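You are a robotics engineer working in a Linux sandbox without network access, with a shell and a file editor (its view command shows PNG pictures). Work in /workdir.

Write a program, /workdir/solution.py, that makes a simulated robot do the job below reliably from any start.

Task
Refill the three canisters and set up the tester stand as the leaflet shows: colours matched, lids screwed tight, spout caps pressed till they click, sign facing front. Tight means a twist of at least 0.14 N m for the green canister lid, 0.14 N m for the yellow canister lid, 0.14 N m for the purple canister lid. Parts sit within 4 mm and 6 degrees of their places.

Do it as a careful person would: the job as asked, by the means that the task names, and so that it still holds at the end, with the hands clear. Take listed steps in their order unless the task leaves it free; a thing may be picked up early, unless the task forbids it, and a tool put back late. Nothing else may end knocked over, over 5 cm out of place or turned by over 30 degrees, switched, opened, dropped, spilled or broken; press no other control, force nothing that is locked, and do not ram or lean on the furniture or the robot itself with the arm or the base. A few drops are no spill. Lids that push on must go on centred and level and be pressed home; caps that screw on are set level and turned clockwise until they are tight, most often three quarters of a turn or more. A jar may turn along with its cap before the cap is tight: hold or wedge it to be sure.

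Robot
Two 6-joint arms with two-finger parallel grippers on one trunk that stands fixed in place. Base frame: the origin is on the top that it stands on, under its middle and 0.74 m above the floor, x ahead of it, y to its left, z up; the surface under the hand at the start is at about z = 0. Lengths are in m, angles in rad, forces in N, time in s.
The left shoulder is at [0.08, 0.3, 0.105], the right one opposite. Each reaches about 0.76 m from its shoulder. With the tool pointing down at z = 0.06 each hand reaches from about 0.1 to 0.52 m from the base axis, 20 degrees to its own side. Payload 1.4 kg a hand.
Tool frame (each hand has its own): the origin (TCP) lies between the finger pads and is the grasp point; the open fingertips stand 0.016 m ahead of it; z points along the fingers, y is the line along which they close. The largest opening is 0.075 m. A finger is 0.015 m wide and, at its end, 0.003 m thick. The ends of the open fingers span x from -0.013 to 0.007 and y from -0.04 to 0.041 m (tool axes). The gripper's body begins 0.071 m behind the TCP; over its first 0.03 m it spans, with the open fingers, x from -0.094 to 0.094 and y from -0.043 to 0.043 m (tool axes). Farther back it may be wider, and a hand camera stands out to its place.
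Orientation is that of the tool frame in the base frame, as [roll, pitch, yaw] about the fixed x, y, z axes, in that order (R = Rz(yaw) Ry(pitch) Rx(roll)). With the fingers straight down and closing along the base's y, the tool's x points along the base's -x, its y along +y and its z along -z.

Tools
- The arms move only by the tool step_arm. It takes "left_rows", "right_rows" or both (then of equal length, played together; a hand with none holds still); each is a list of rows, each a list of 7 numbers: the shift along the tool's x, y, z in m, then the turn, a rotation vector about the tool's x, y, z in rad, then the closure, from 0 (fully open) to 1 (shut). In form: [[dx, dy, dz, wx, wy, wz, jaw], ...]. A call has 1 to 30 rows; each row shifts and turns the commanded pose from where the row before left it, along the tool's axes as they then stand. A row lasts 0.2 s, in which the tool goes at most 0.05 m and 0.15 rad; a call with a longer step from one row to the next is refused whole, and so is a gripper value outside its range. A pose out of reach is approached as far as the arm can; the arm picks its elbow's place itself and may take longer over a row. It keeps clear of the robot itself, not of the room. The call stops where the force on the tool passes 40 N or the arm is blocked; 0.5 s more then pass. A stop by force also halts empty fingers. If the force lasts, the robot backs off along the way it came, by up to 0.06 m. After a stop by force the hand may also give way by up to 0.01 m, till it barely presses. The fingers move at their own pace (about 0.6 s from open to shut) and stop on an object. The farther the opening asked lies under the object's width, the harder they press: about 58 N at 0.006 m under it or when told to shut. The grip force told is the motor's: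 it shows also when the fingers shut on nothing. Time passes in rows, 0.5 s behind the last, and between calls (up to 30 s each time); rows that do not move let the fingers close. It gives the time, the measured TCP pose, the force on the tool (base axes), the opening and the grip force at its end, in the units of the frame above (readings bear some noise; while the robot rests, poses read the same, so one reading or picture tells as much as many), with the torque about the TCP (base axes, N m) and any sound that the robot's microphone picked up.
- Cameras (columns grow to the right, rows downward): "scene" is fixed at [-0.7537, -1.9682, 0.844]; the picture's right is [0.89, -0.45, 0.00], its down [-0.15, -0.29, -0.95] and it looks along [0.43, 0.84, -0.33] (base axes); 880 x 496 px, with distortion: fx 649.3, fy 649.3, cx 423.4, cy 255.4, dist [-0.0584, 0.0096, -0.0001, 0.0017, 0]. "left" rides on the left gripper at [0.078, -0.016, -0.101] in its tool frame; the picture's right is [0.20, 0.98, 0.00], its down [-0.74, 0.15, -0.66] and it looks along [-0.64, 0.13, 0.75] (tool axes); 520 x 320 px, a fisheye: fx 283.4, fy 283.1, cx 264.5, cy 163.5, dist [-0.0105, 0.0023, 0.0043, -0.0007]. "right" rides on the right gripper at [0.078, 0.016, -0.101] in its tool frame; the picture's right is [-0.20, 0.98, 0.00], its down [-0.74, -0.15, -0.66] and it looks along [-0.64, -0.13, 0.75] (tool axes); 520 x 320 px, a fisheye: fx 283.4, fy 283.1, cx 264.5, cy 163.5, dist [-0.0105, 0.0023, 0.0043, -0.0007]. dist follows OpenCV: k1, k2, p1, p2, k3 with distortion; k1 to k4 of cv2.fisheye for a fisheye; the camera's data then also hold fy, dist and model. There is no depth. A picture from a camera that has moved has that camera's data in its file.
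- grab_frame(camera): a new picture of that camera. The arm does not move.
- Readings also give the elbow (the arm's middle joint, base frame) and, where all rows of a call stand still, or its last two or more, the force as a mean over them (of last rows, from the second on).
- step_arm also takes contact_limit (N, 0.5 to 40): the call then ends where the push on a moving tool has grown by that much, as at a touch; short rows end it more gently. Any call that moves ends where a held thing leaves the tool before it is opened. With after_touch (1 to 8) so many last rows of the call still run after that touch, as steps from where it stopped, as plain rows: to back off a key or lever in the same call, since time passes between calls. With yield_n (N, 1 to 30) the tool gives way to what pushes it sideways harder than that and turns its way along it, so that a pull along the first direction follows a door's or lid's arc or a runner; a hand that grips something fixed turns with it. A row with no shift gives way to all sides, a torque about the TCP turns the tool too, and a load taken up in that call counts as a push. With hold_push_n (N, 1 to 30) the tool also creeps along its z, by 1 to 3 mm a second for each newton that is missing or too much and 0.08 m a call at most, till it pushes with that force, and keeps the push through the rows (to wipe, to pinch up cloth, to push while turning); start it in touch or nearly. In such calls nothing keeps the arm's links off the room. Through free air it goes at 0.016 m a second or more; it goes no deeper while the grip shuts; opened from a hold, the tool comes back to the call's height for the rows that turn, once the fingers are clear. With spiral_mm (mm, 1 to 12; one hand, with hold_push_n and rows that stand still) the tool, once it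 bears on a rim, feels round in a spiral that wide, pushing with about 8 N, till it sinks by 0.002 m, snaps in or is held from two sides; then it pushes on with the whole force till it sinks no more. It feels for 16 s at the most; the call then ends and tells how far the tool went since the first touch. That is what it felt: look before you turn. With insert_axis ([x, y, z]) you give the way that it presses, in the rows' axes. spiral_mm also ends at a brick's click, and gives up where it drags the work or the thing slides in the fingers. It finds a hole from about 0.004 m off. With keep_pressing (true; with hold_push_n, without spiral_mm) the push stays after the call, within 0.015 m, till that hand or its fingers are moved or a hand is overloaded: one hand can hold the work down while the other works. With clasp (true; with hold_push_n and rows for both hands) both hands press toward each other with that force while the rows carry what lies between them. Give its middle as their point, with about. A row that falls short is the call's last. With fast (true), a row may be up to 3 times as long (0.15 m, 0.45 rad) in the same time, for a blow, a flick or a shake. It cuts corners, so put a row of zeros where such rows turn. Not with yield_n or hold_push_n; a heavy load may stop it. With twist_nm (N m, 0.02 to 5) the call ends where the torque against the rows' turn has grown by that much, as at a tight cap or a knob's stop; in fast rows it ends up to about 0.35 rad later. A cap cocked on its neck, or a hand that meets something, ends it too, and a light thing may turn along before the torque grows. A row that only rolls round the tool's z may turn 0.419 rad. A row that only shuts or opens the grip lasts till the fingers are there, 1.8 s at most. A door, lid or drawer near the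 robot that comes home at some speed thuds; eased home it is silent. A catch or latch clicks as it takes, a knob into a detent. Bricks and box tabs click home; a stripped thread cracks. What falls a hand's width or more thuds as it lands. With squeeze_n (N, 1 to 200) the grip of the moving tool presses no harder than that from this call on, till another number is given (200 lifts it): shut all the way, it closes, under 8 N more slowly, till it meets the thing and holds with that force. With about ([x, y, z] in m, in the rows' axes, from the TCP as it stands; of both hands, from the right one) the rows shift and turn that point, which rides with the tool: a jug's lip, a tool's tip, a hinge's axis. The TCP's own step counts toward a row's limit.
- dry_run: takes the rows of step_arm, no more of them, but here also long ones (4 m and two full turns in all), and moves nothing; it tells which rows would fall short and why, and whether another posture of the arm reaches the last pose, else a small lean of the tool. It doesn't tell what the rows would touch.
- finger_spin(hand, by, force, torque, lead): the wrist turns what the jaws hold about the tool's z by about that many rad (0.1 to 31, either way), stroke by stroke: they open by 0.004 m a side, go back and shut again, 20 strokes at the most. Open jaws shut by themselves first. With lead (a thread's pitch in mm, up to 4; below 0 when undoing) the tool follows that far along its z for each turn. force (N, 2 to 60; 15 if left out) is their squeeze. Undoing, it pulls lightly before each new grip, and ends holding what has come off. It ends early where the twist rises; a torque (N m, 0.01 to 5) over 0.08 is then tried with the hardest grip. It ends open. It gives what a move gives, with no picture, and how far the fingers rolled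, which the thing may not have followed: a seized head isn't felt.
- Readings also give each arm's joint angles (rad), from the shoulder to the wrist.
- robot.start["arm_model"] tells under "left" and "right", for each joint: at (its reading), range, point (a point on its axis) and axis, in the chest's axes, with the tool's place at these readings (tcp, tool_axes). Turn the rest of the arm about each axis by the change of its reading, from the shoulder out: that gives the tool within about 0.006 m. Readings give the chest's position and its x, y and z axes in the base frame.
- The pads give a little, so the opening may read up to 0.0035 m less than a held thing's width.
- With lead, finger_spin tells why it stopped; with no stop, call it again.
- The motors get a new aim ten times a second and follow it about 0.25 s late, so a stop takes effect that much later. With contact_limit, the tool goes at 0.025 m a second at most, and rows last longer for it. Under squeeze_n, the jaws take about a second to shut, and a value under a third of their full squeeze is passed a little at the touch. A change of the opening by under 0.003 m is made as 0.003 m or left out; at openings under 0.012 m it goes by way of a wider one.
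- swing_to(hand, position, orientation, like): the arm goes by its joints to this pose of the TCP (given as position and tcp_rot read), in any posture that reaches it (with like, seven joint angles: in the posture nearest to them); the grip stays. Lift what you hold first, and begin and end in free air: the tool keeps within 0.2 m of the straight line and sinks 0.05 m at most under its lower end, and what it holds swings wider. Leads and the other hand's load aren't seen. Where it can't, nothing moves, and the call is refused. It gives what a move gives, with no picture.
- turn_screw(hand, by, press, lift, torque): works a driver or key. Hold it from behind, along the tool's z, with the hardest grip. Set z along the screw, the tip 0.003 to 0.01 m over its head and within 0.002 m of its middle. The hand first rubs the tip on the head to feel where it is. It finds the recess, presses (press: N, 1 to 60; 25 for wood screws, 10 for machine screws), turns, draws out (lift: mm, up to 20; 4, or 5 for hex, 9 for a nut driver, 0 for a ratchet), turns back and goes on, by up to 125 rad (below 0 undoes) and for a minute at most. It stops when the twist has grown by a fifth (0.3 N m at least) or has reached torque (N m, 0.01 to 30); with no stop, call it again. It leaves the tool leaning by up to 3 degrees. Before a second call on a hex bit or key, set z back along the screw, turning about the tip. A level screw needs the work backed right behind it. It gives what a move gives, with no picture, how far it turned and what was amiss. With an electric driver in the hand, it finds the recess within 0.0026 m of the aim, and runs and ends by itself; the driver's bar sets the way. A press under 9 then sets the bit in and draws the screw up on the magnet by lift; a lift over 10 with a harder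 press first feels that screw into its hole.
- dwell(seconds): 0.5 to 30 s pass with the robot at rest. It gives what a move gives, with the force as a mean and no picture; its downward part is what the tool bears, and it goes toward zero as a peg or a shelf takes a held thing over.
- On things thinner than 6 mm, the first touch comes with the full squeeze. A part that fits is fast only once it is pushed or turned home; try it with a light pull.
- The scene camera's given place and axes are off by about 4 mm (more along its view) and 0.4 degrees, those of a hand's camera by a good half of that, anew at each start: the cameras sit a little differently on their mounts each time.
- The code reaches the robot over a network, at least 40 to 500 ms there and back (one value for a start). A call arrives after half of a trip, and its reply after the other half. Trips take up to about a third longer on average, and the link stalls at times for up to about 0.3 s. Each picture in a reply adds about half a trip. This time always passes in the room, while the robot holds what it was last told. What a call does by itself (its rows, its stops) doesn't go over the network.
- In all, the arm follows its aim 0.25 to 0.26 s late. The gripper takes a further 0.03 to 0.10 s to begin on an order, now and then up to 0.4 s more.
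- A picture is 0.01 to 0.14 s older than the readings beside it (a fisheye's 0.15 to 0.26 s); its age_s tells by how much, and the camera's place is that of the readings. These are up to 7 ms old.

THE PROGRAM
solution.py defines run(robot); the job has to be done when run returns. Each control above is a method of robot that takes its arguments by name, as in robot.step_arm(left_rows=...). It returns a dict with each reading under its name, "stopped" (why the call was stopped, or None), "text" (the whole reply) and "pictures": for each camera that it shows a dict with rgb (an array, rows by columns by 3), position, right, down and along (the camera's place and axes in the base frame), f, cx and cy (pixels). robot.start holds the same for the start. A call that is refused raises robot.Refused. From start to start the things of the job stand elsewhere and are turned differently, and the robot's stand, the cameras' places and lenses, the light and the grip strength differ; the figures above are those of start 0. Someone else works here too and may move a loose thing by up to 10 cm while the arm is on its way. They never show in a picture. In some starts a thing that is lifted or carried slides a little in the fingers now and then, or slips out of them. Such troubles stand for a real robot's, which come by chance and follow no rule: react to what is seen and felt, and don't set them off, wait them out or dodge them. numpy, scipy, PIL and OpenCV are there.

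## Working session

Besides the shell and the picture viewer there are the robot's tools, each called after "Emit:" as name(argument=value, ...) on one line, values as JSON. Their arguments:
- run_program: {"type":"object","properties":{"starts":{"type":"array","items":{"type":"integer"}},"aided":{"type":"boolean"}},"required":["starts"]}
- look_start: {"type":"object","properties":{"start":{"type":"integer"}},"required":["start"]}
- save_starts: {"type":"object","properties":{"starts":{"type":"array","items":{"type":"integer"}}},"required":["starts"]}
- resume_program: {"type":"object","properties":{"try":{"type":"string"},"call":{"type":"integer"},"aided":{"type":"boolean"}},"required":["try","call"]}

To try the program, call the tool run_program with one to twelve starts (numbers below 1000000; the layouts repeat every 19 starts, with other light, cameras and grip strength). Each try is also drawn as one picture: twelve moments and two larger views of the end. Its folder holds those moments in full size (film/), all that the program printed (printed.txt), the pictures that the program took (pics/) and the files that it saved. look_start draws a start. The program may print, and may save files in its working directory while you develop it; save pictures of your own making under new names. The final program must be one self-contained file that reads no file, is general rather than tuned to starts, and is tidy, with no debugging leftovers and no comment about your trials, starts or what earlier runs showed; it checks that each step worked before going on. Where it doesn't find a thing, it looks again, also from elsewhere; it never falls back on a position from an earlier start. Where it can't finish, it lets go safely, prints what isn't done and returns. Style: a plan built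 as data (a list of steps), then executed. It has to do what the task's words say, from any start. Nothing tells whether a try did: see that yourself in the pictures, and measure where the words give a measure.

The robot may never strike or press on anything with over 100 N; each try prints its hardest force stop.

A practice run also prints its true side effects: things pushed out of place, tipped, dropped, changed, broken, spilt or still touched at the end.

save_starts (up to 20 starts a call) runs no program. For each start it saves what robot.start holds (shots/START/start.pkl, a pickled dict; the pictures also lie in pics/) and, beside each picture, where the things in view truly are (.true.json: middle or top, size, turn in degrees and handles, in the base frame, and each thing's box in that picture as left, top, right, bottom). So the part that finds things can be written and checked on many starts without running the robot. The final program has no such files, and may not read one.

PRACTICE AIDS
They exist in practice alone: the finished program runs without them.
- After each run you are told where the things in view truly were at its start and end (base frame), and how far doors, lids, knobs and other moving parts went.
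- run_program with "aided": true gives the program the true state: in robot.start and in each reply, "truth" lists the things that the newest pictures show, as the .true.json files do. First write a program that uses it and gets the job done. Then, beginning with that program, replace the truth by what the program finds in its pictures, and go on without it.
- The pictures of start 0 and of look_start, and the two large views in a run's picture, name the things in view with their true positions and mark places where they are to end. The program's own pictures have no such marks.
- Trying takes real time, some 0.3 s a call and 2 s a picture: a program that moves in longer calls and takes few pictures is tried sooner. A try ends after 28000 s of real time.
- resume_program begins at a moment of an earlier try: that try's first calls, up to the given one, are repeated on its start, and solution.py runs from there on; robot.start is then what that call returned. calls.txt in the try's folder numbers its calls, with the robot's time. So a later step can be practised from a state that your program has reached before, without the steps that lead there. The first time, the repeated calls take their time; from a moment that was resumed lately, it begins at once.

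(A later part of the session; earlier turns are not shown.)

View /workdir/runs/003_start5/film.png

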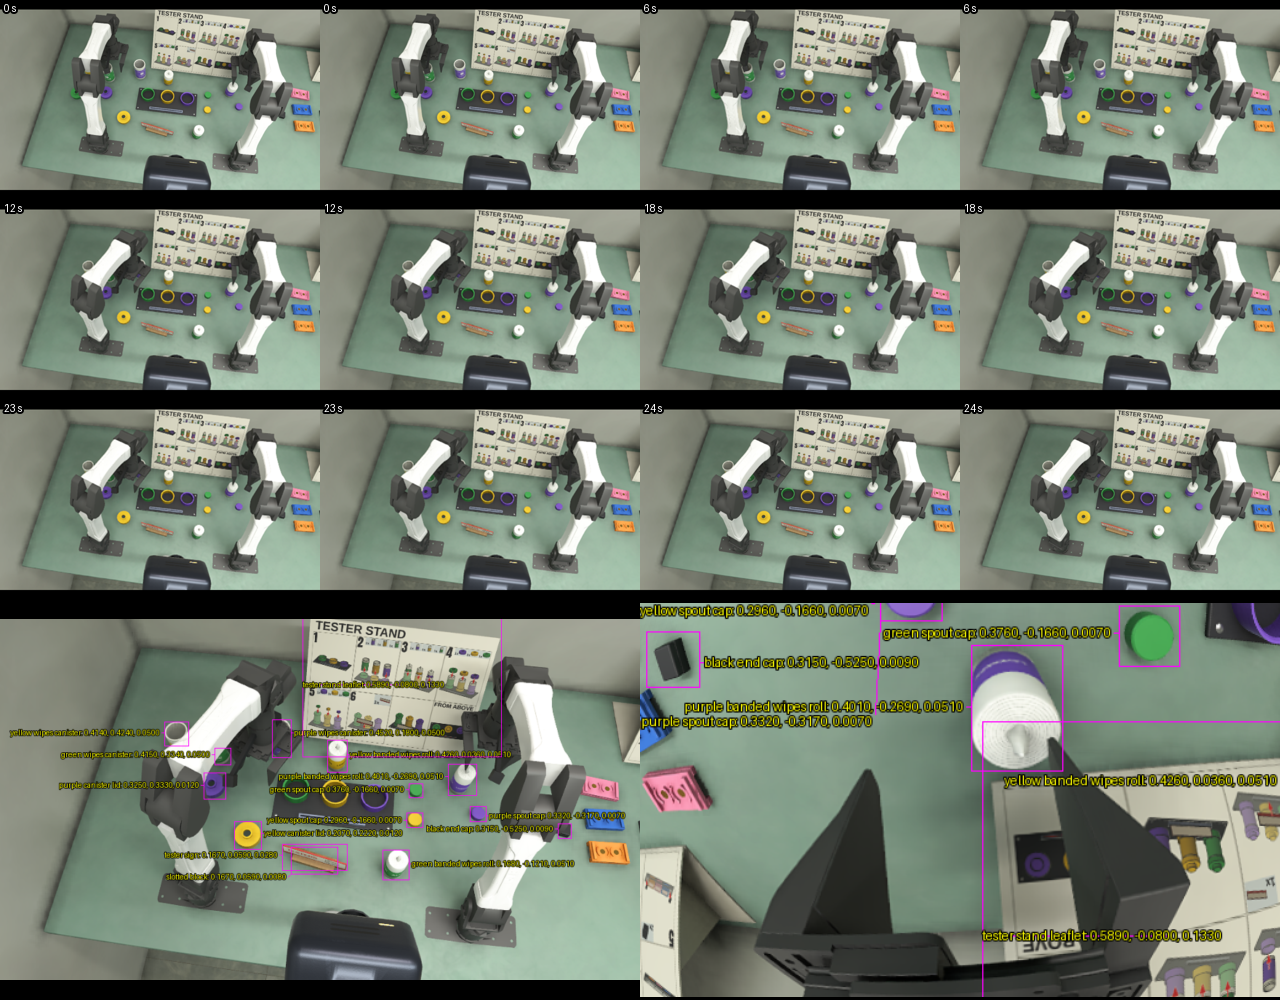

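```bash
mkdir -p /workdir/dev; cd /workdir/dev; cat > kin.py <<'EOF'
import numpy as np, cv2, pickle
from scipy.spatial.transform import Rotation as Rot
J=[0,1,3,4,5,6]
def rv(v): return cv2.Rodrigues(np.asarray(v,float))[0]
def logr(R): return Rot.from_matrix(R).as_rotvec()
def pose(R,p):
    T=np.eye(4);T[:3,:3]=R;T[:3,3]=p;return T
def inv(T): return pose(T[:3,:3].T,-T[:3,:3].T@T[:3,3])
def tool(az,tilt=0.):
    return rv([0,0,az])@rv([0,-tilt,0])@np.diag([-1.,1,-1])
class Kin:
    def __init__(s,start,side):
        m=start['arm_model'][side]; c=np.array(start['chest position'])
        s.q0=np.array(m['at'])[J]; s.lim=np.array(m['range'])[J]
        s.P=np.array(m['point'])[J]+c; A=np.array(m['axis'])[J]; s.A=A/np.linalg.norm(A,axis=1)[:,None]
        U,_,V=np.linalg.svd(np.array(m['tool_axes']).T); s.T0=pose(U@V,np.array(m['tcp'])+c)
    def chain(s,q):
        R=np.eye(3);t=np.zeros(3);P=[];A=[]
        for i in range(6):
            P.append(R@s.P[i]+t);A.append(R@s.A[i])
            r=rv(s.A[i]*(q[i]-s.q0[i])); t=t+R@(s.P[i]-r@s.P[i]);R=R@r
        return pose(R,t)@s.T0,np.array(P),np.array(A)
    def fk(s,q): return s.chain(q)[0]
    def ik(s,T,q=None):
        q=(s.q0 if q is None else q).copy()
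        for it in range(60):
            F,P,A=s.chain(q)
            e=np.r_[T[:3,3]-F[:3,3],0.2*logr(T[:3,:3]@F[:3,:3].T)]
            if np.linalg.norm(e)<1e-5: return q
            Jm=np.vstack([np.cross(A,F[:3,3]-P).T,0.2*A.T])
            d=np.linalg.solve(Jm.T@Jm+1e-5*np.eye(6),Jm.T@e); q=q+d*min(1,0.4/np.abs(d).max())
            q=np.clip(q,s.lim[:,0],s.lim[:,1])
        return None
def load(n): return pickle.load(open(f'/workdir/shots/{n}/start.pkl','rb'))
def read_pose(r,side): return pose(Rot.from_euler('xyz',r[side+'_tcp_rot']).as_matrix(),r[side+'_position'])
def cam_pose(p):
    U,_,V=np.linalg.svd(np.array([p['right'],p['down'],p['along']]).T); return pose(U@V,p['position'])
EOF
python3 -c "
from kin import *
np.set_printoptions(precision=4,suppress=True,linewidth=150)
for n in (0,1,5,7,15):
  d=load(n)
  for side in('left','right'):
    k=Kin(d,side); q=np.array([0,0,np.pi/2,np.pi/2,np.pi/2,0]); T,P,A=k.chain(q)
    C=inv(read_pose(d,side))@cam_pose(d['pictures'][side]); p=d['pictures'][side]
    print(n,side,T[:3,3],logr(T[:3,:3]@tool(0).T),'cam',C[:3,3],logr(C[:3,:3]),p['f'],p['cx'],p['cy'],p['dist'],p['rgb'].shape)
    if n==0: print(P,A)
k=Kin(load(0),'left')
for z in (0.01,0.03,0.06,0.09,0.115,0.13,0.15,0.2,0.22):
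  o=[]
  for tilt in (0,5,10,15,20,30,40,50):
    rs=[r for r in np.arange(0.05,0.8,0.01) if k.ik(pose(tool(0,np.radians(tilt)),[0.06+r,0.3,z])) is not None]
    o.append(f'{tilt}:{rs[0]:.2f}-{rs[-1]:.2f}' if rs else f'{tilt}:none')
  print(z,*o)
"
```

```text
0 left [0.2809 0.3    0.1888] [-0.     -0.0001  0.0001] cam [ 0.0787 -0.0146 -0.1   ] [-0.5995 -0.4873  1.3053] 283.4 264.5 163.5 [-0.0105  0.0023  0.0043 -0.0007] (320, 520, 3)
[[0.0599 0.3    0.0642]
 [0.0799 0.3    0.1051]
 [0.0799 0.3    0.3691]
 [0.3249 0.3    0.4291]
 [0.3643 0.3    0.3551]
 [0.3249 0.3    0.3198]] [[ 0.      0.     -1.    ]
 [-0.0001  1.      0.    ]
 [-0.0001  1.      0.    ]
 [-0.0001  1.     -0.    ]
 [ 1.      0.0001  0.    ]
 [-0.0001  0.      1.    ]]
0 right [ 0.2808 -0.3     0.1888] [-0.0001  0.     -0.    ] cam [ 0.0781  0.0155 -0.1007] [-0.5156 -0.632   1.6927] 283.4 264.5 163.5 [-0.0105  0.0023  0.0043 -0.0007] (320, 520, 3)
[[ 0.0599 -0.3     0.0642]
 [ 0.0799 -0.3     0.1051]
 [ 0.0799 -0.2999  0.3691]
 [ 0.3249 -0.3     0.4292]
 [ 0.3644 -0.3     0.3552]
 [ 0.3249 -0.3     0.3198]] [[ 0.      0.      1.    ]
 [ 0.0001  1.      0.    ]
 [ 0.0001  1.      0.    ]
 [ 0.0001  1.      0.    ]
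 [-1.      0.      0.0001]
 [-0.     -0.0001 -1.    ]]
1 left [0.2811 0.2999 0.1886] [-0.0001 -0.     -0.0001] cam [ 0.0758 -0.0156 -0.0997] [-0.6005 -0.4881  1.303 ] 283.4 264.5 163.5 [-0.0105  0.0023  0.0043 -0.0007] (320, 520, 3)
1 right [ 0.2811 -0.3001  0.1885] [ 0.0001 -0.0001 -0.0001] cam [ 0.0788  0.0159 -0.1011] [-0.5151 -0.6316  1.689 ] 283.4 264.5 163.5 [-0.0105  0.0023  0.0043 -0.0007] (320, 520, 3)
5 left [0.2811 0.3    0.1889] [ 0.     -0.0001 -0.0001] cam [ 0.0774 -0.0182 -0.0998] [-0.5993 -0.4896  1.3025] 283.4 264.5 163.5 [-0.0105  0.0023  0.0043 -0.0007] (320, 520, 3)
5 right [ 0.2811 -0.3     0.1888] [ 0.0001 -0.0001 -0.0001] cam [ 0.0787  0.0169 -0.1007] [-0.5156 -0.6335  1.6878] 283.4 264.5 163.5 [-0.0105  0.0023  0.0043 -0.0007] (320, 520, 3)
7 left [0.281  0.2999 0.1886] [0.     0.     0.0001] cam [ 0.0756 -0.0169 -0.0999] [-0.5994 -0.4876  1.3043] 283.4 264.5 163.5 [-0.0105  0.0023  0.0043 -0.0007] (320, 520, 3)
7 right [ 0.2809 -0.3001  0.1886] [-0.      0.0001 -0.    ] cam [ 0.0792  0.0164 -0.1007] [-0.5172 -0.6322  1.6891] 283.4 264.5 163.5 [-0.0105  0.0023  0.0043 -0.0007] (320, 520, 3)
15 left [0.2811 0.3001 0.1886] [ 0.0001  0.0001 -0.    ] cam [ 0.0804 -0.0162 -0.1   ] [-0.601  -0.4877  1.3024] 283.4 264.5 163.5 [-0.0105  0.0023  0.0043 -0.0007] (320, 520, 3)
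15 right [ 0.2811 -0.2999  0.1886] [-0.0001 -0.      0.0001] cam [ 0.0774  0.0156 -0.1009] [-0.5166 -0.6313  1.6889] 283.4 264.5 163.5 [-0.0105  0.0023  0.0043 -0.0007] (320, 520, 3)
0.01 0:0.05-0.46 5:0.05-0.49 10:0.05-0.51 15:0.05-0.53 20:0.05-0.55 30:0.06-0.60 40:0.11-0.64 50:0.15-0.68
0.03 0:0.05-0.46 5:0.05-0.48 10:0.05-0.50 15:0.05-0.52 20:0.05-0.54 30:0.05-0.59 40:0.10-0.63 50:0.15-0.67
0.06 0:0.05-0.44 5:0.05-0.47 10:0.05-0.49 15:0.05-0.51 20:0.05-0.53 30:0.05-0.58 40:0.08-0.62 50:0.13-0.67
0.09 0:0.05-0.42 5:0.05-0.45 10:0.05-0.47 15:0.05-0.50 20:0.05-0.52 30:0.05-0.57 40:0.05-0.61 50:0.11-0.66
0.115 0:0.05-0.39 5:0.05-0.43 10:0.05-0.46 15:0.05-0.48 20:0.05-0.51 30:0.05-0.55 40:0.05-0.60 50:0.08-0.65
0.13 0:0.07-0.37 5:0.07-0.41 10:0.06-0.44 15:0.06-0.47 20:0.05-0.50 30:0.05-0.55 40:0.05-0.59 50:0.07-0.64
0.15 0:0.11-0.34 5:0.09-0.39 10:0.08-0.42 15:0.07-0.46 20:0.07-0.49 30:0.05-0.53 40:0.05-0.58 50:0.05-0.63
0.2 0:none 5:none 10:0.16-0.34 15:0.13-0.40 20:0.11-0.44 30:0.08-0.50 40:0.06-0.55 50:0.05-0.60
0.22 0:none 5:none 10:none 15:0.17-0.36 20:0.14-0.41 30:0.10-0.48 40:0.07-0.53 50:0.05-0.59
```

```bash
cd /workdir/dev; python3 -c "
from kin import *
np.set_printoptions(precision=3,suppress=True,linewidth=170)
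d=load(0);side='left';k=Kin(d,side);C=inv(read_pose(d,side))@cam_pose(d['pictures'][side])
rng=np.random.default_rng(0)
Q=rng.uniform([0,-0.6,0.5,0.3,0.5,-2.0],[0,0.8,2.2,1.5,2.6,2.0],(60000,6))
o=[]
for q in Q:
    T=k.fk(q);c=T@C
    o.append(np.r_[np.degrees(np.arccos(-c[2,2])),c[:3,3],T[:3,3],c[:3,2],q])
o=np.array(o)
for a in (5,10,20,30,40):
    s=o[(o[:,0]<a)&(o[:,6]>0.16)]; s=s[np.argsort(-s[:,3])][:4]; print(a);print(s)
"
```

```text
5
[[ 1.236  0.446  0.174  0.427  0.453  0.17   0.299  0.022  0.    -1.     0.     0.202  1.205  1.335  0.948  1.966]
 [ 2.548  0.469  0.171  0.417  0.468  0.171  0.289 -0.034  0.028 -0.999  0.     0.342  1.025  1.459  0.963  1.917]
 [ 3.99   0.472  0.171  0.414  0.468  0.172  0.286 -0.06   0.036 -0.998  0.     0.359  1.005  1.488  0.97   1.915]
 [ 4.97   0.428  0.173  0.41   0.432  0.158  0.283  0.002 -0.087 -0.996  0.     0.145  1.378  1.268  0.839  1.912]]
10
[[ 7.779  0.364  0.17   0.476  0.384  0.162  0.35   0.132 -0.032 -0.991  0.     0.013  1.239  1.443  0.883  1.857]
 [ 9.486  0.272  0.173  0.451  0.294  0.158  0.325  0.143 -0.082 -0.986  0.    -0.389  1.706  1.338  0.841  1.903]
 [ 8.236  0.275  0.166  0.451  0.297  0.16   0.324  0.143 -0.012 -0.99   0.    -0.272  1.566  1.479  0.873  1.713]
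 [ 8.797  0.27   0.174  0.445  0.286  0.154  0.32   0.095 -0.12  -0.988  0.    -0.398  1.741  1.359  0.801  1.903]]
20
[[16.864  0.438  0.181  0.508  0.456  0.143  0.387  0.115 -0.266 -0.957  0.     0.353  0.816  1.469  0.653  1.949]
 [19.326  0.203  0.173  0.501  0.248  0.164  0.382  0.328 -0.046 -0.944  0.    -0.549  1.582  1.409  0.891  1.94 ]
 [16.388  0.365  0.174  0.499  0.403  0.16   0.378  0.271 -0.077 -0.959  0.    -0.021  1.258  1.259  0.86   1.949]
 [19.09   0.273  0.165  0.495  0.317  0.159  0.375  0.327 -0.009 -0.945  0.    -0.184  1.317  1.488  0.866  1.656]]
30
[[29.282  0.211  0.183  0.582  0.263  0.14   0.473  0.385 -0.302 -0.872  0.    -0.298  1.196  1.457  0.607  1.922]
 [28.063  0.246  0.171  0.568  0.309  0.172  0.456  0.469  0.043 -0.882  0.    -0.224  1.05   1.487  0.974  1.902]
 [26.437  0.255  0.184  0.557  0.299  0.141  0.445  0.322 -0.307 -0.895  0.    -0.273  1.327  1.33   0.616  1.987]
 [24.988  0.352  0.178  0.555  0.398  0.142  0.441  0.339 -0.252 -0.906  0.     0.157  0.874  1.433  0.646  1.849]]
40
[[39.135  0.263  0.183  0.628  0.335  0.14   0.531  0.552 -0.307 -0.776  0.     0.063  0.663  1.421  0.603  1.928]
 [37.963  0.321  0.179  0.618  0.399  0.152  0.52   0.59  -0.175 -0.788  0.     0.18   0.572  1.344  0.767  1.997]
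 [39.346  0.272  0.183  0.608  0.347  0.143  0.512  0.568 -0.281 -0.773  0.    -0.07   0.968  1.202  0.645  1.985]
 [31.369  0.37   0.186  0.59   0.424  0.139  0.483  0.402 -0.331 -0.854  0.     0.304  0.591  1.393  0.587  1.982]]
```

```bash
cd /workdir/dev; cat > bot.py <<'EOF'
from kin import *
import pickle,time
np.set_printoptions(precision=4,suppress=True,linewidth=170)
class Bot:
    def __init__(s,robot):
        s.robot=robot;s.r=robot.start;s.log=[]
        st=robot.start if 'arm_model' in robot.start else load(0)
        s.k={a:Kin(st,a) for a in('left','right')};s.jaw={a:(0. if s.r[a+'_finger_gap']>0.074 else 1.) for a in s.k}
        s.log.append(('start',robot.start))
    def q(s,a): return np.array(s.r[a+'_joint angles'])[J]
    def T(s,a): return read_pose(s.r,a)
    def rows(s,a,rows,**kw):
        for i in range(0,len(rows),30):
            s.r=s.robot.step_arm(**{a+'_rows':[list(map(float,x)) for x in rows[i:i+30]]},**kw)
            if s.r['stopped']: print('STOP',s.r['stopped']);break
        return s.r
    def mk(s,a,Ts):
        o=[]
        for A,B in zip(Ts,Ts[1:]):
            D=inv(A)@B;o.append(np.r_[D[:3,3],logr(D[:3,:3]),s.jaw[a]])
        return o
    def goq(s,a,q1):
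        q0=s.q(a);q1=np.array(q1,float);n=1
        while True:
            rows=s.mk(a,[s.k[a].fk(q0+(q1-q0)*i/n) for i in range(n+1)])
            if all(np.linalg.norm(r[:3])<0.048 and np.linalg.norm(r[3:6])<0.145 for r in rows):break
            n+=1
        return s.rows(a,rows)
    def line(s,a,T,step=0.04,**kw):
        T0=s.T(a);w=logr(T[:3,:3]@T0[:3,:3].T);d=T[:3,3]-T0[:3,3]
        n=int(max(np.linalg.norm(d)/step,np.linalg.norm(w)/0.14))+1
        return s.rows(a,s.mk(a,[pose(rv(w*i/n)@T0[:3,:3],T0[:3,3]+d*i/n) for i in range(n+1)]),**kw)
    def go(s,a,T):
        q=s.k[a].ik(T,s.q(a))
        if q is None: print('no ik',a,T[:3,3]);return False
        s.goq(a,q);return True
    def pic(s,a,tag=''):
        r=s.robot.grab_frame(camera=a)
        s.log.append((tag,a,{k:v for k,v in s.r.items() if k not in('pictures','truth')},r['pictures'][a],r.get('truth')));return r
    def say(s,a,tag=''):
        r=s.r;print(tag,r['time'],r[a+'_position'],r[a+'_tcp_rot'],'F',r[a+'_contact_force'],'M',r[a+'_wrist_torque'],'gap',r[a+'_finger_gap'],r[a+'_grip_force'],{k:v for k,v in r.items() if not k.startswith(('left_','right_','chest','time','text','pictures','truth','left joints','right joints')) and v})
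    def save(s): pickle.dump(s.log,open('log.pkl','wb'))
EOF
cd ..; cat > solution.py <<'EOF'
import sys; sys.path.insert(0,'/workdir/dev')
from bot import *
def run(robot):
    b=Bot(robot)
    try:
        for a,sg in(('left',1),('right',1)):
            b.line(a,pose(b.T(a)[:3,:3]@rv([0,0.2,0]),b.T(a)[:3,3]+[0,0,0.05]))
            qs=[[0,0.1,1.35,1.35,0.93,1.9],[0.6,0.1,1.35,1.35,0.93,1.9],[1.2,0.1,1.35,1.35,0.93,1.9],[1.2,-0.3,1.6,1.4,1.57,0],[0.7,-0.3,1.6,1.4,1.57,0],[0.7,0.1,1.35,1.35,2.2,-1.9],[0,0.1,1.35,1.35,2.2,-1.9],[-0.6,0.1,1.35,1.35,2.2,-1.9],[0,-0.3,1.6,1.4,1.57,0]]
            for q in qs:
                b.goq(a,q);print(a,q,b.q(a));b.pic(a,'survey')
            y0=0.3 if a=='left' else -0.3
            for x,y,z,tl,da in ([(0.33,0.13,0.15,0.1,0),(0.33,0.1,0.15,0.15,0.8),(0.33,0.1,0.15,0.15,-0.8),(0.27,0.12,0.14,0.05,0),(0.25,0.12,0.14,0.05,0.9),(0.22,0.1,0.14,0.05,0),(0.3,0.33,0.14,0.05,0)] if a=='left' else [(0.33,-0.07,0.15,0.15,0),(0.3,-0.05,0.15,0.15,0.8),(0.33,-0.07,0.15,0.15,-0.8),(0.27,-0.05,0.14,0.05,-0.5),(0.3,-0.17,0.14,0.05,0),(0.36,-0.27,0.15,0.1,0)]):
                az=np.arctan2(y-y0,x-0.06)
                if b.go(a,pose(tool(az+da,tl),[x,y,z])): b.pic(a,'close')
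            b.goq(a,[0,-0.3,1.6,1.4,1.57,0])
    finally: b.save()
EOF
```

```text
(no output)
```

Emit:
run_program(starts=[5], aided=true)

```text
start 5: the program ran to its end; ended at 106 s after 66 calls; force stops 0; side effects: none; picture: runs/004_start5/film.png
truly, at the start (base frame, m): green wipes canister middle [0.415, 0.334, 0.05], turned -91.0 degrees; green banded wipes roll middle [0.168, -0.121, 0.051], turned -60.0 degrees; yellow wipes canister middle [0.414, 0.424, 0.05], turned -52.0 degrees; yellow banded wipes roll middle [0.426, 0.036, 0.051], turned 80.0 degrees; purple wipes canister middle [0.452, 0.18, 0.05], turned -180.0 degrees; purple banded wipes roll middle [0.401, -0.269, 0.051], turned 162.0 degrees; tester sign middle [0.167, 0.059, 0.028], turned -100.0 degrees; green canister lid middle [0.305, 0.476, 0.012], turned -97.0 degrees; green spout cap middle [0.376, -0.166, 0.007], turned -164.0 degrees; yellow canister lid middle [0.207, 0.222, 0.012], turned -72.0 degrees; yellow spout cap middle [0.296, -0.166, 0.007], turned -12.0 degrees; purple canister lid middle [0.325, 0.333, 0.012], turned -84.0 degrees; purple spout cap middle [0.332, -0.317, 0.007], turned -108.0 degrees; black end cap middle [0.315, -0.525, 0.009], turned -98.0 degrees; tester stand leaflet middle [0.589, -0.08, 0.133], turned -91.0 degrees; slotted block middle [0.167, 0.059, 0.008], turned -100.0 degrees
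truly, at the end (base frame, m): green wipes canister middle [0.415, 0.334, 0.05], turned -91.0 degrees; green banded wipes roll middle [0.168, -0.121, 0.051], turned -60.0 degrees; yellow wipes canister middle [0.414, 0.424, 0.05], turned -52.0 degrees; yellow banded wipes roll middle [0.426, 0.036, 0.051], turned 80.0 degrees; purple wipes canister middle [0.452, 0.18, 0.05], turned -180.0 degrees; purple banded wipes roll middle [0.401, -0.269, 0.051], turned 162.0 degrees; tester sign middle [0.167, 0.059, 0.028], turned -100.0 degrees; green canister lid middle [0.305, 0.476, 0.012], turned -97.0 degrees; green spout cap middle [0.376, -0.166, 0.007], turned -164.0 degrees; yellow canister lid middle [0.207, 0.222, 0.012], turned -72.0 degrees; yellow spout cap middle [0.296, -0.166, 0.007], turned -12.0 degrees; purple canister lid middle [0.325, 0.333, 0.012], turned -84.0 degrees; purple spout cap middle [0.332, -0.317, 0.007], turned -108.0 degrees; black end cap middle [0.315, -0.525, 0.009], turned -98.0 degrees; slotted block middle [0.167, 0.059, 0.008], turned -100.0 degrees; orange label back middle [0.27, -0.625, 0.009], turned -87.0 degrees
left [0, 0.1, 1.35, 1.35, 0.93, 1.9] [-0.003  0.126  1.33   1.367  0.939  1.885]
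left [0.6, 0.1, 1.35, 1.35, 0.93, 1.9] [0.592 0.108 1.347 1.346 0.929 1.904]
left [1.2, 0.1, 1.35, 1.35, 0.93, 1.9] [1.204 0.084 1.372 1.333 0.93  1.906]
left [1.2, -0.3, 1.6, 1.4, 1.57, 0] [ 1.222 -0.283  1.567  1.401  1.574  0.016]
left [0.7, -0.3, 1.6, 1.4, 1.57, 0] [ 0.698 -0.298  1.595  1.405  1.581 -0.01 ]
left [0.7, 0.1, 1.35, 1.35, 2.2, -1.9] [ 0.693  0.08   1.382  1.344  2.187 -1.897]
left [0, 0.1, 1.35, 1.35, 2.2, -1.9] [ 0.01   0.113  1.323  1.347  2.201 -1.902]
left [-0.6, 0.1, 1.35, 1.35, 2.2, -1.9] [-0.595  0.105  1.349  1.347  2.21  -1.899]
left [0, -0.3, 1.6, 1.4, 1.57, 0] [-0.007 -0.298  1.569  1.421  1.58   0.003]
right [0, 0.1, 1.35, 1.35, 0.93, 1.9] [0.002 0.134 1.318 1.375 0.939 1.88 ]
right [0.6, 0.1, 1.35, 1.35, 0.93, 1.9] [0.599 0.087 1.37  1.323 0.922 1.913]
right [1.2, 0.1, 1.35, 1.35, 0.93, 1.9] [1.203 0.093 1.347 1.349 0.932 1.911]
right [1.2, -0.3, 1.6, 1.4, 1.57, 0] [ 1.204 -0.271  1.559  1.405  1.569  0.012]
right [0.7, -0.3, 1.6, 1.4, 1.57, 0] [ 0.709 -0.305  1.602  1.403  1.585  0.   ]
right [0.7, 0.1, 1.35, 1.35, 2.2, -1.9] [ 0.695  0.08   1.388  1.332  2.189 -1.911]
right [0, 0.1, 1.35, 1.35, 2.2, -1.9] [ 0.002  0.113  1.319  1.361  2.213 -1.899]
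right [-0.6, 0.1, 1.35, 1.35, 2.2, -1.9] [-0.59   0.103  1.356  1.356  2.204 -1.89 ]
right [0, -0.3, 1.6, 1.4, 1.57, 0] [ 0.003 -0.295  1.585  1.393  1.578 -0.005]
```

```bash
cd /workdir/dev; cat > sheet.py <<'EOF'
import sys,pickle,cv2,numpy as np
def sheet(ims,fn,cols=3,sc=1.0,labels=None):
    ims=[cv2.resize(np.ascontiguousarray(i),None,fx=sc,fy=sc,interpolation=cv2.INTER_CUBIC if sc>1 else cv2.INTER_AREA) for i in ims]
    h=max(i.shape[0] for i in ims);w=max(i.shape[1] for i in ims)
    ims=[np.pad(i,((0,h-i.shape[0]),(0,w-i.shape[1]),(0,0))) for i in ims]
    for k,i in enumerate(ims): cv2.putText(i,str(labels[k] if labels else k),(3,14),0,0.5,(255,0,255),1)
    while len(ims)%cols: ims.append(ims[0]*0)
    cv2.imwrite(fn,np.vstack([np.hstack(ims[i:i+cols]) for i in range(0,len(ims),cols)])[...,::-1])
EOF
python3 -c "
from sheet import *
L=pickle.load(open('../runs/004_start5/log.pkl','rb'))[1:]
sheet([l[3]['rgb'] for l in L[:16]],'../pics/a.png',3,0.9)
sheet([l[3]['rgb'] for l in L[16:]],'../pics/b.png',3,0.9,list(range(16,40)))
"
```

```text
(no output)
```

View /workdir/pics/a.png

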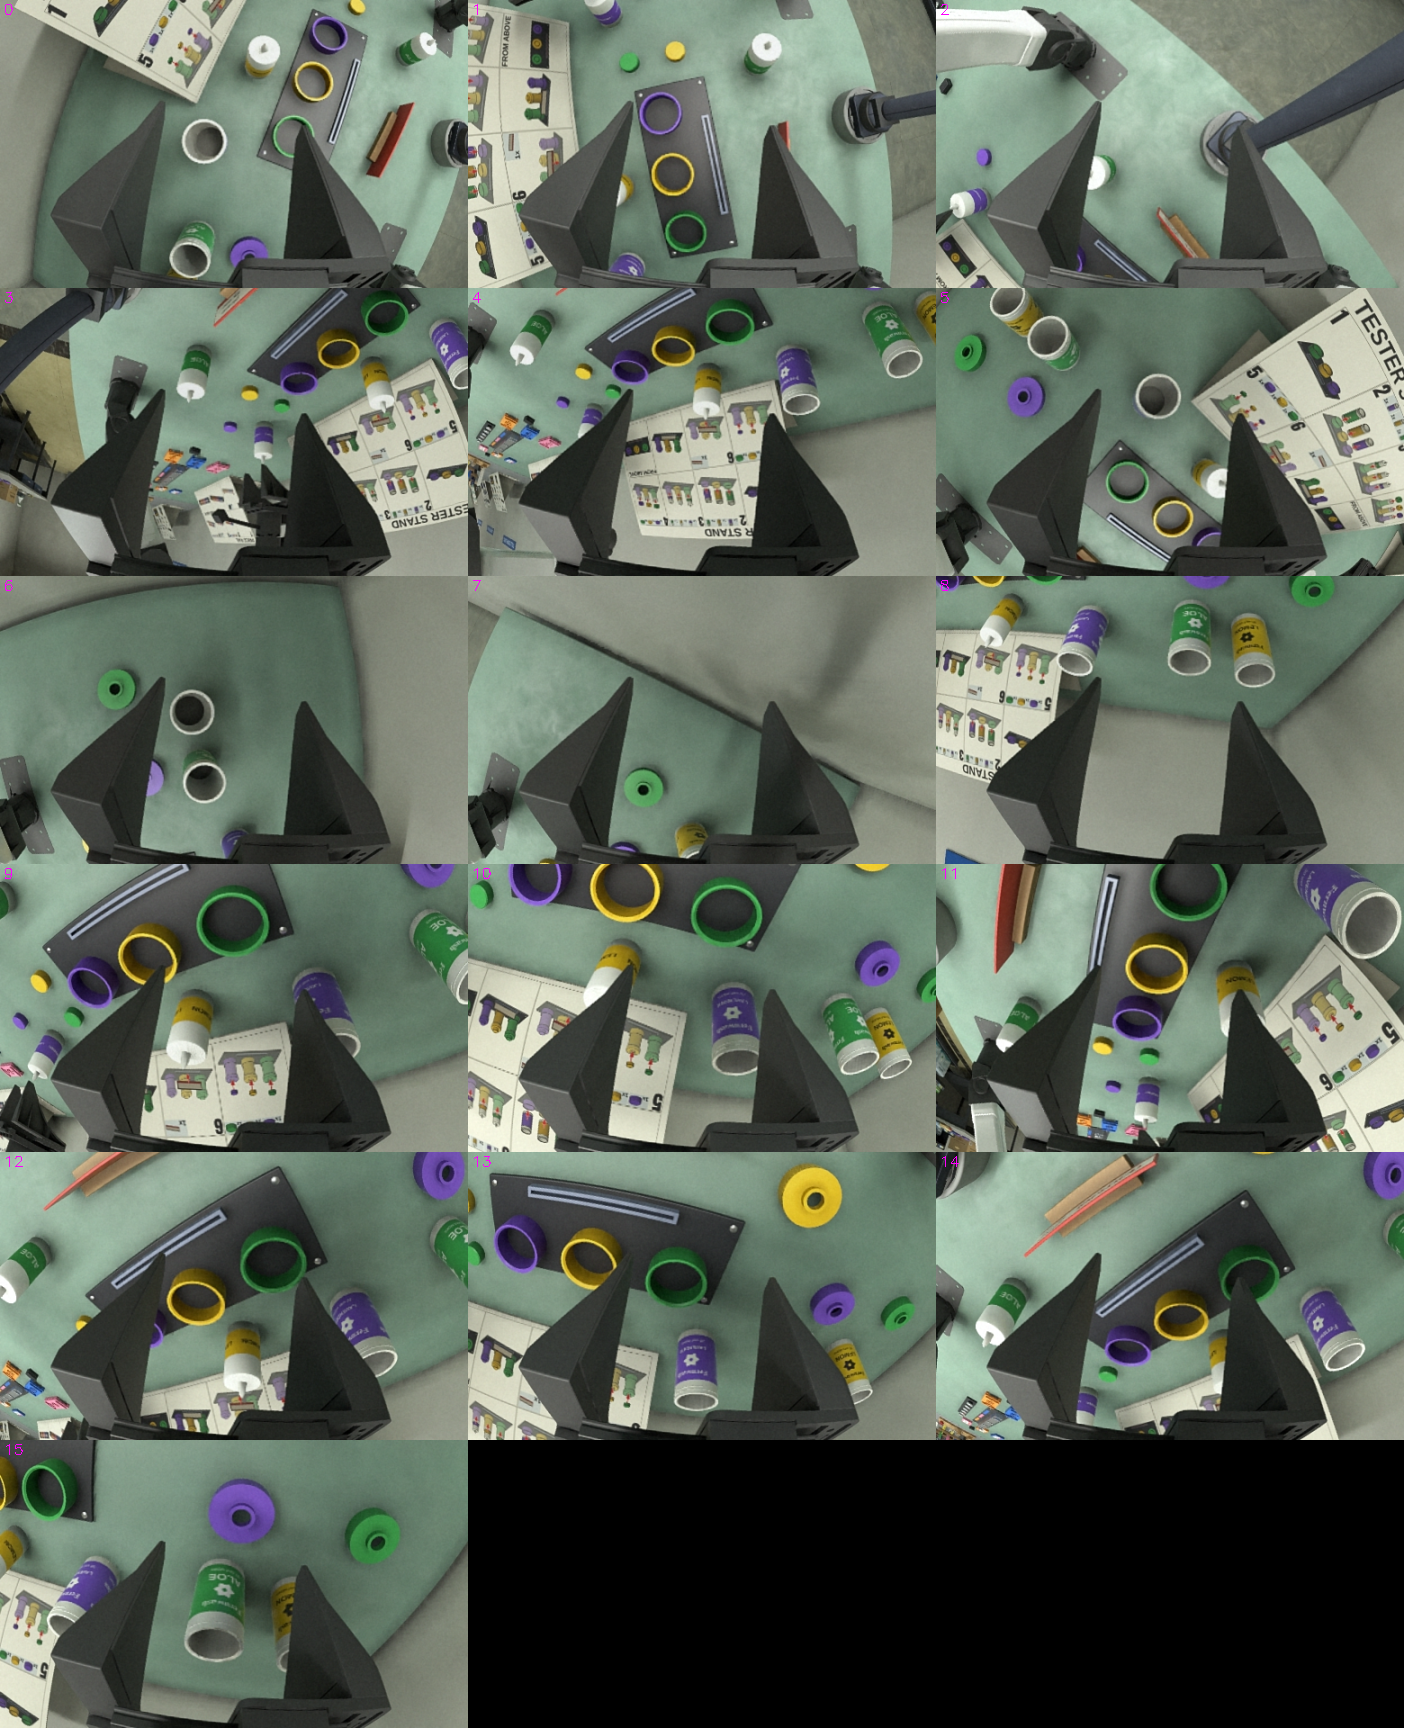

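View /workdir/pics/b.png

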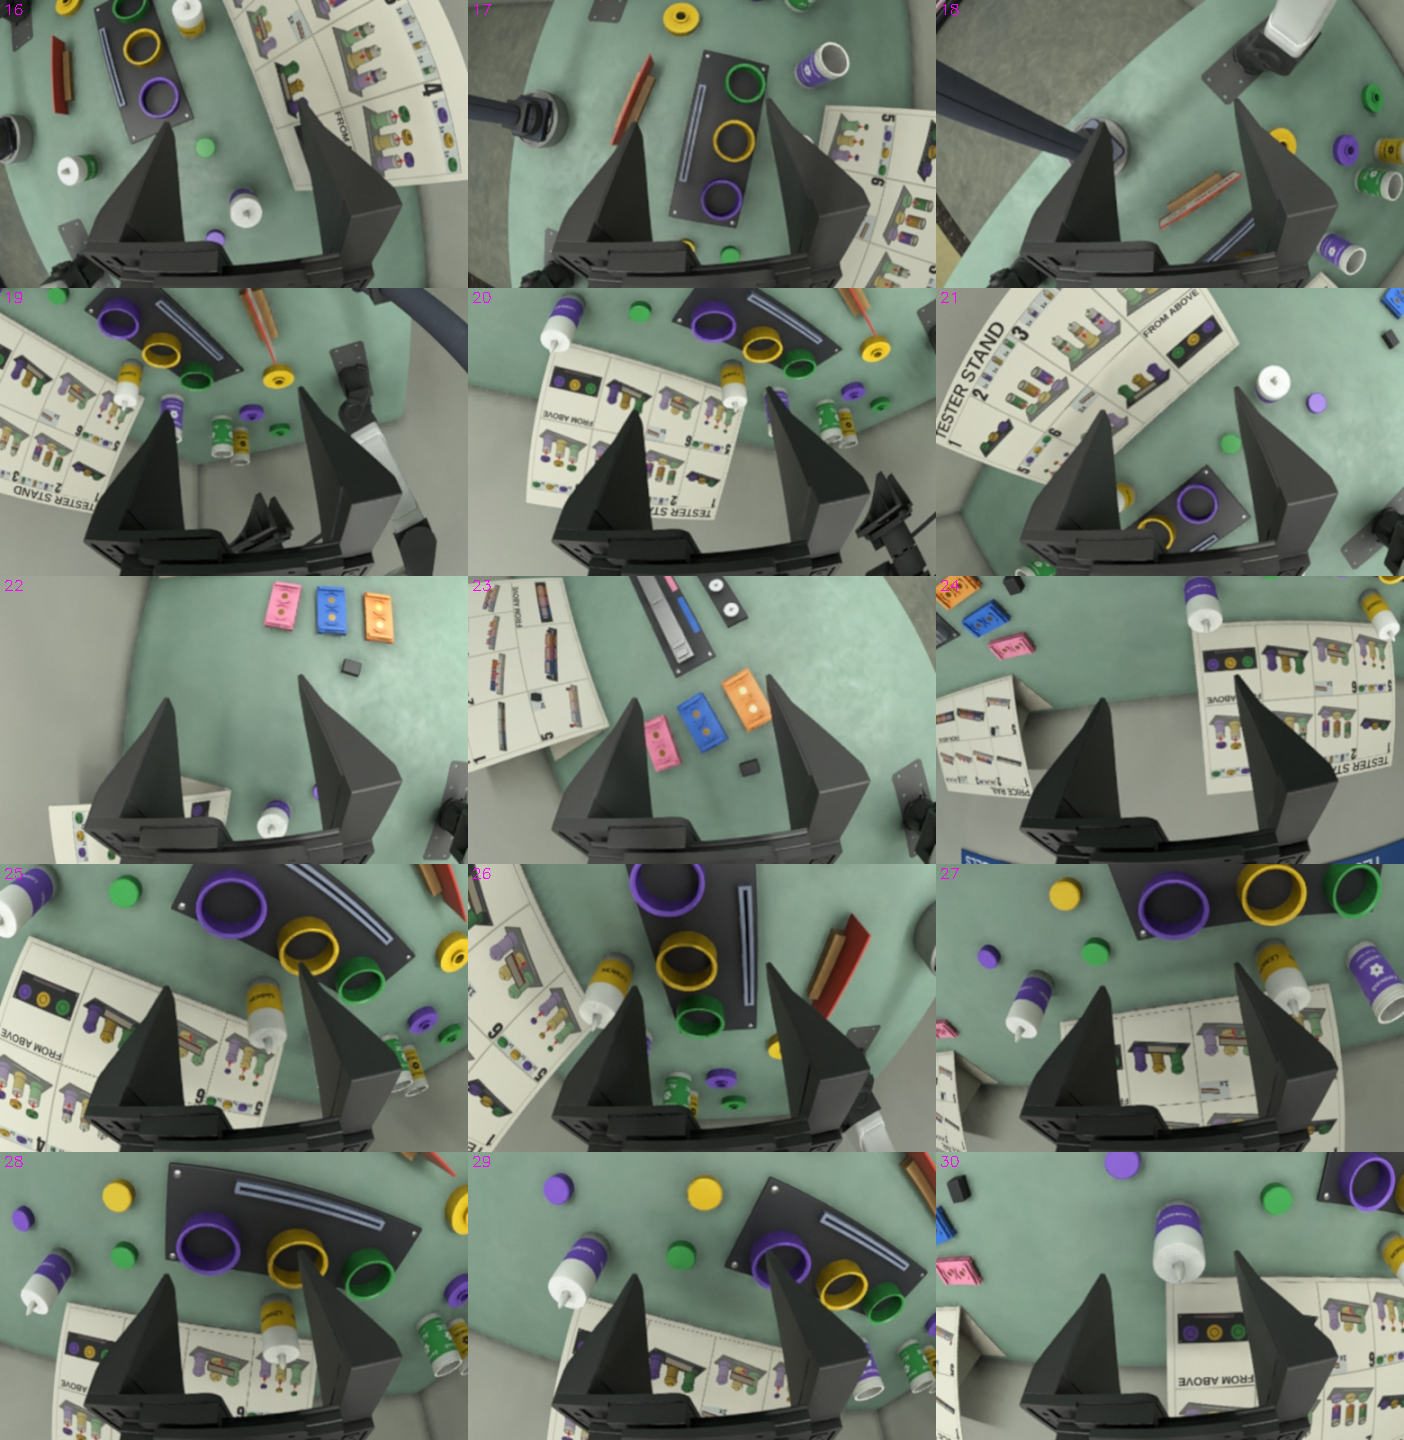

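```bash
cd /workdir/dev; python3 -c "
from sheet import *
L=pickle.load(open('../runs/004_start5/log.pkl','rb'))[1:]
g=lambda i,x,y:L[i][3]['rgb'][y:y+140,x:x+170]
sheet([g(15,185,20),g(15,160,120),g(9,170,0),g(9,40,0),g(13,290,0),g(11,350,0),g(30,180,20),g(14,90,0),g(9,130,110)],'../pics/a.png',3,3)
"
```

```text
(no output)
```

View /workdir/pics/a.png

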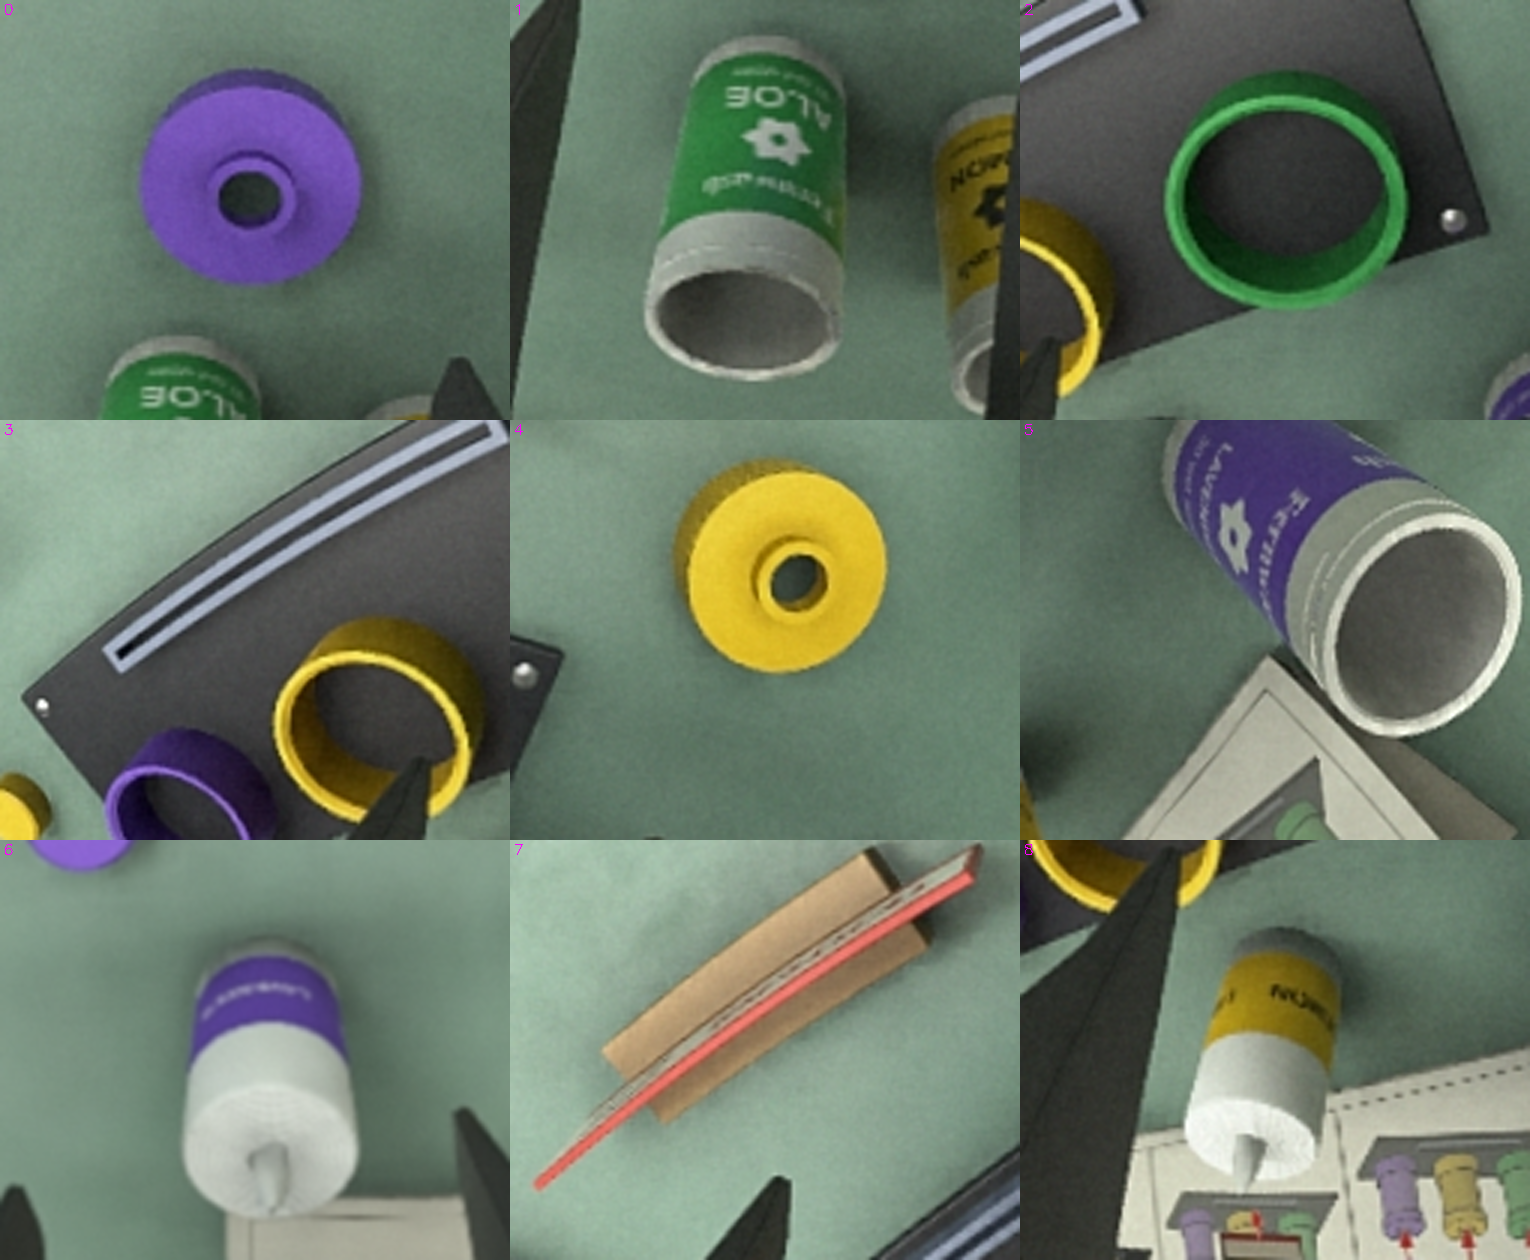

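```bash
cd /workdir/dev; python3 -c "
from sheet import *
from kin import *
np.set_printoptions(precision=4,suppress=True,linewidth=170)
A=[];
for side in ('left','right'):
  ims=[];Cs=[]
  for n in range(19):
    d=load(n);im=d['pictures'][side]['rgb'];ims.append(im)
    C=inv(read_pose(d,side))@cam_pose(d['pictures'][side]);Cs.append(np.r_[C[:3,3],logr(C[:3,:3])])
  print(np.mean(Cs,0),np.std(Cs,0))
  A.append(np.median(ims,0).astype(np.uint8)); A.append(np.percentile(ims,90,axis=0).astype(np.uint8))
  if side=='left': L=ims
  else: R=ims
sheet(A,'../pics/a.png',2,1.5)
sheet(L[:10]+R[9:],'../pics/b.png',4,0.7)
"

```

```text
[ 0.0779 -0.0162 -0.0998 -0.5998 -0.4878  1.3038] [0.0015 0.0014 0.0003 0.0008 0.0009 0.0011]
[ 0.0782  0.0162 -0.1008 -0.5153 -0.632   1.6898] [0.0005 0.0005 0.0002 0.0009 0.0008 0.0013]
```

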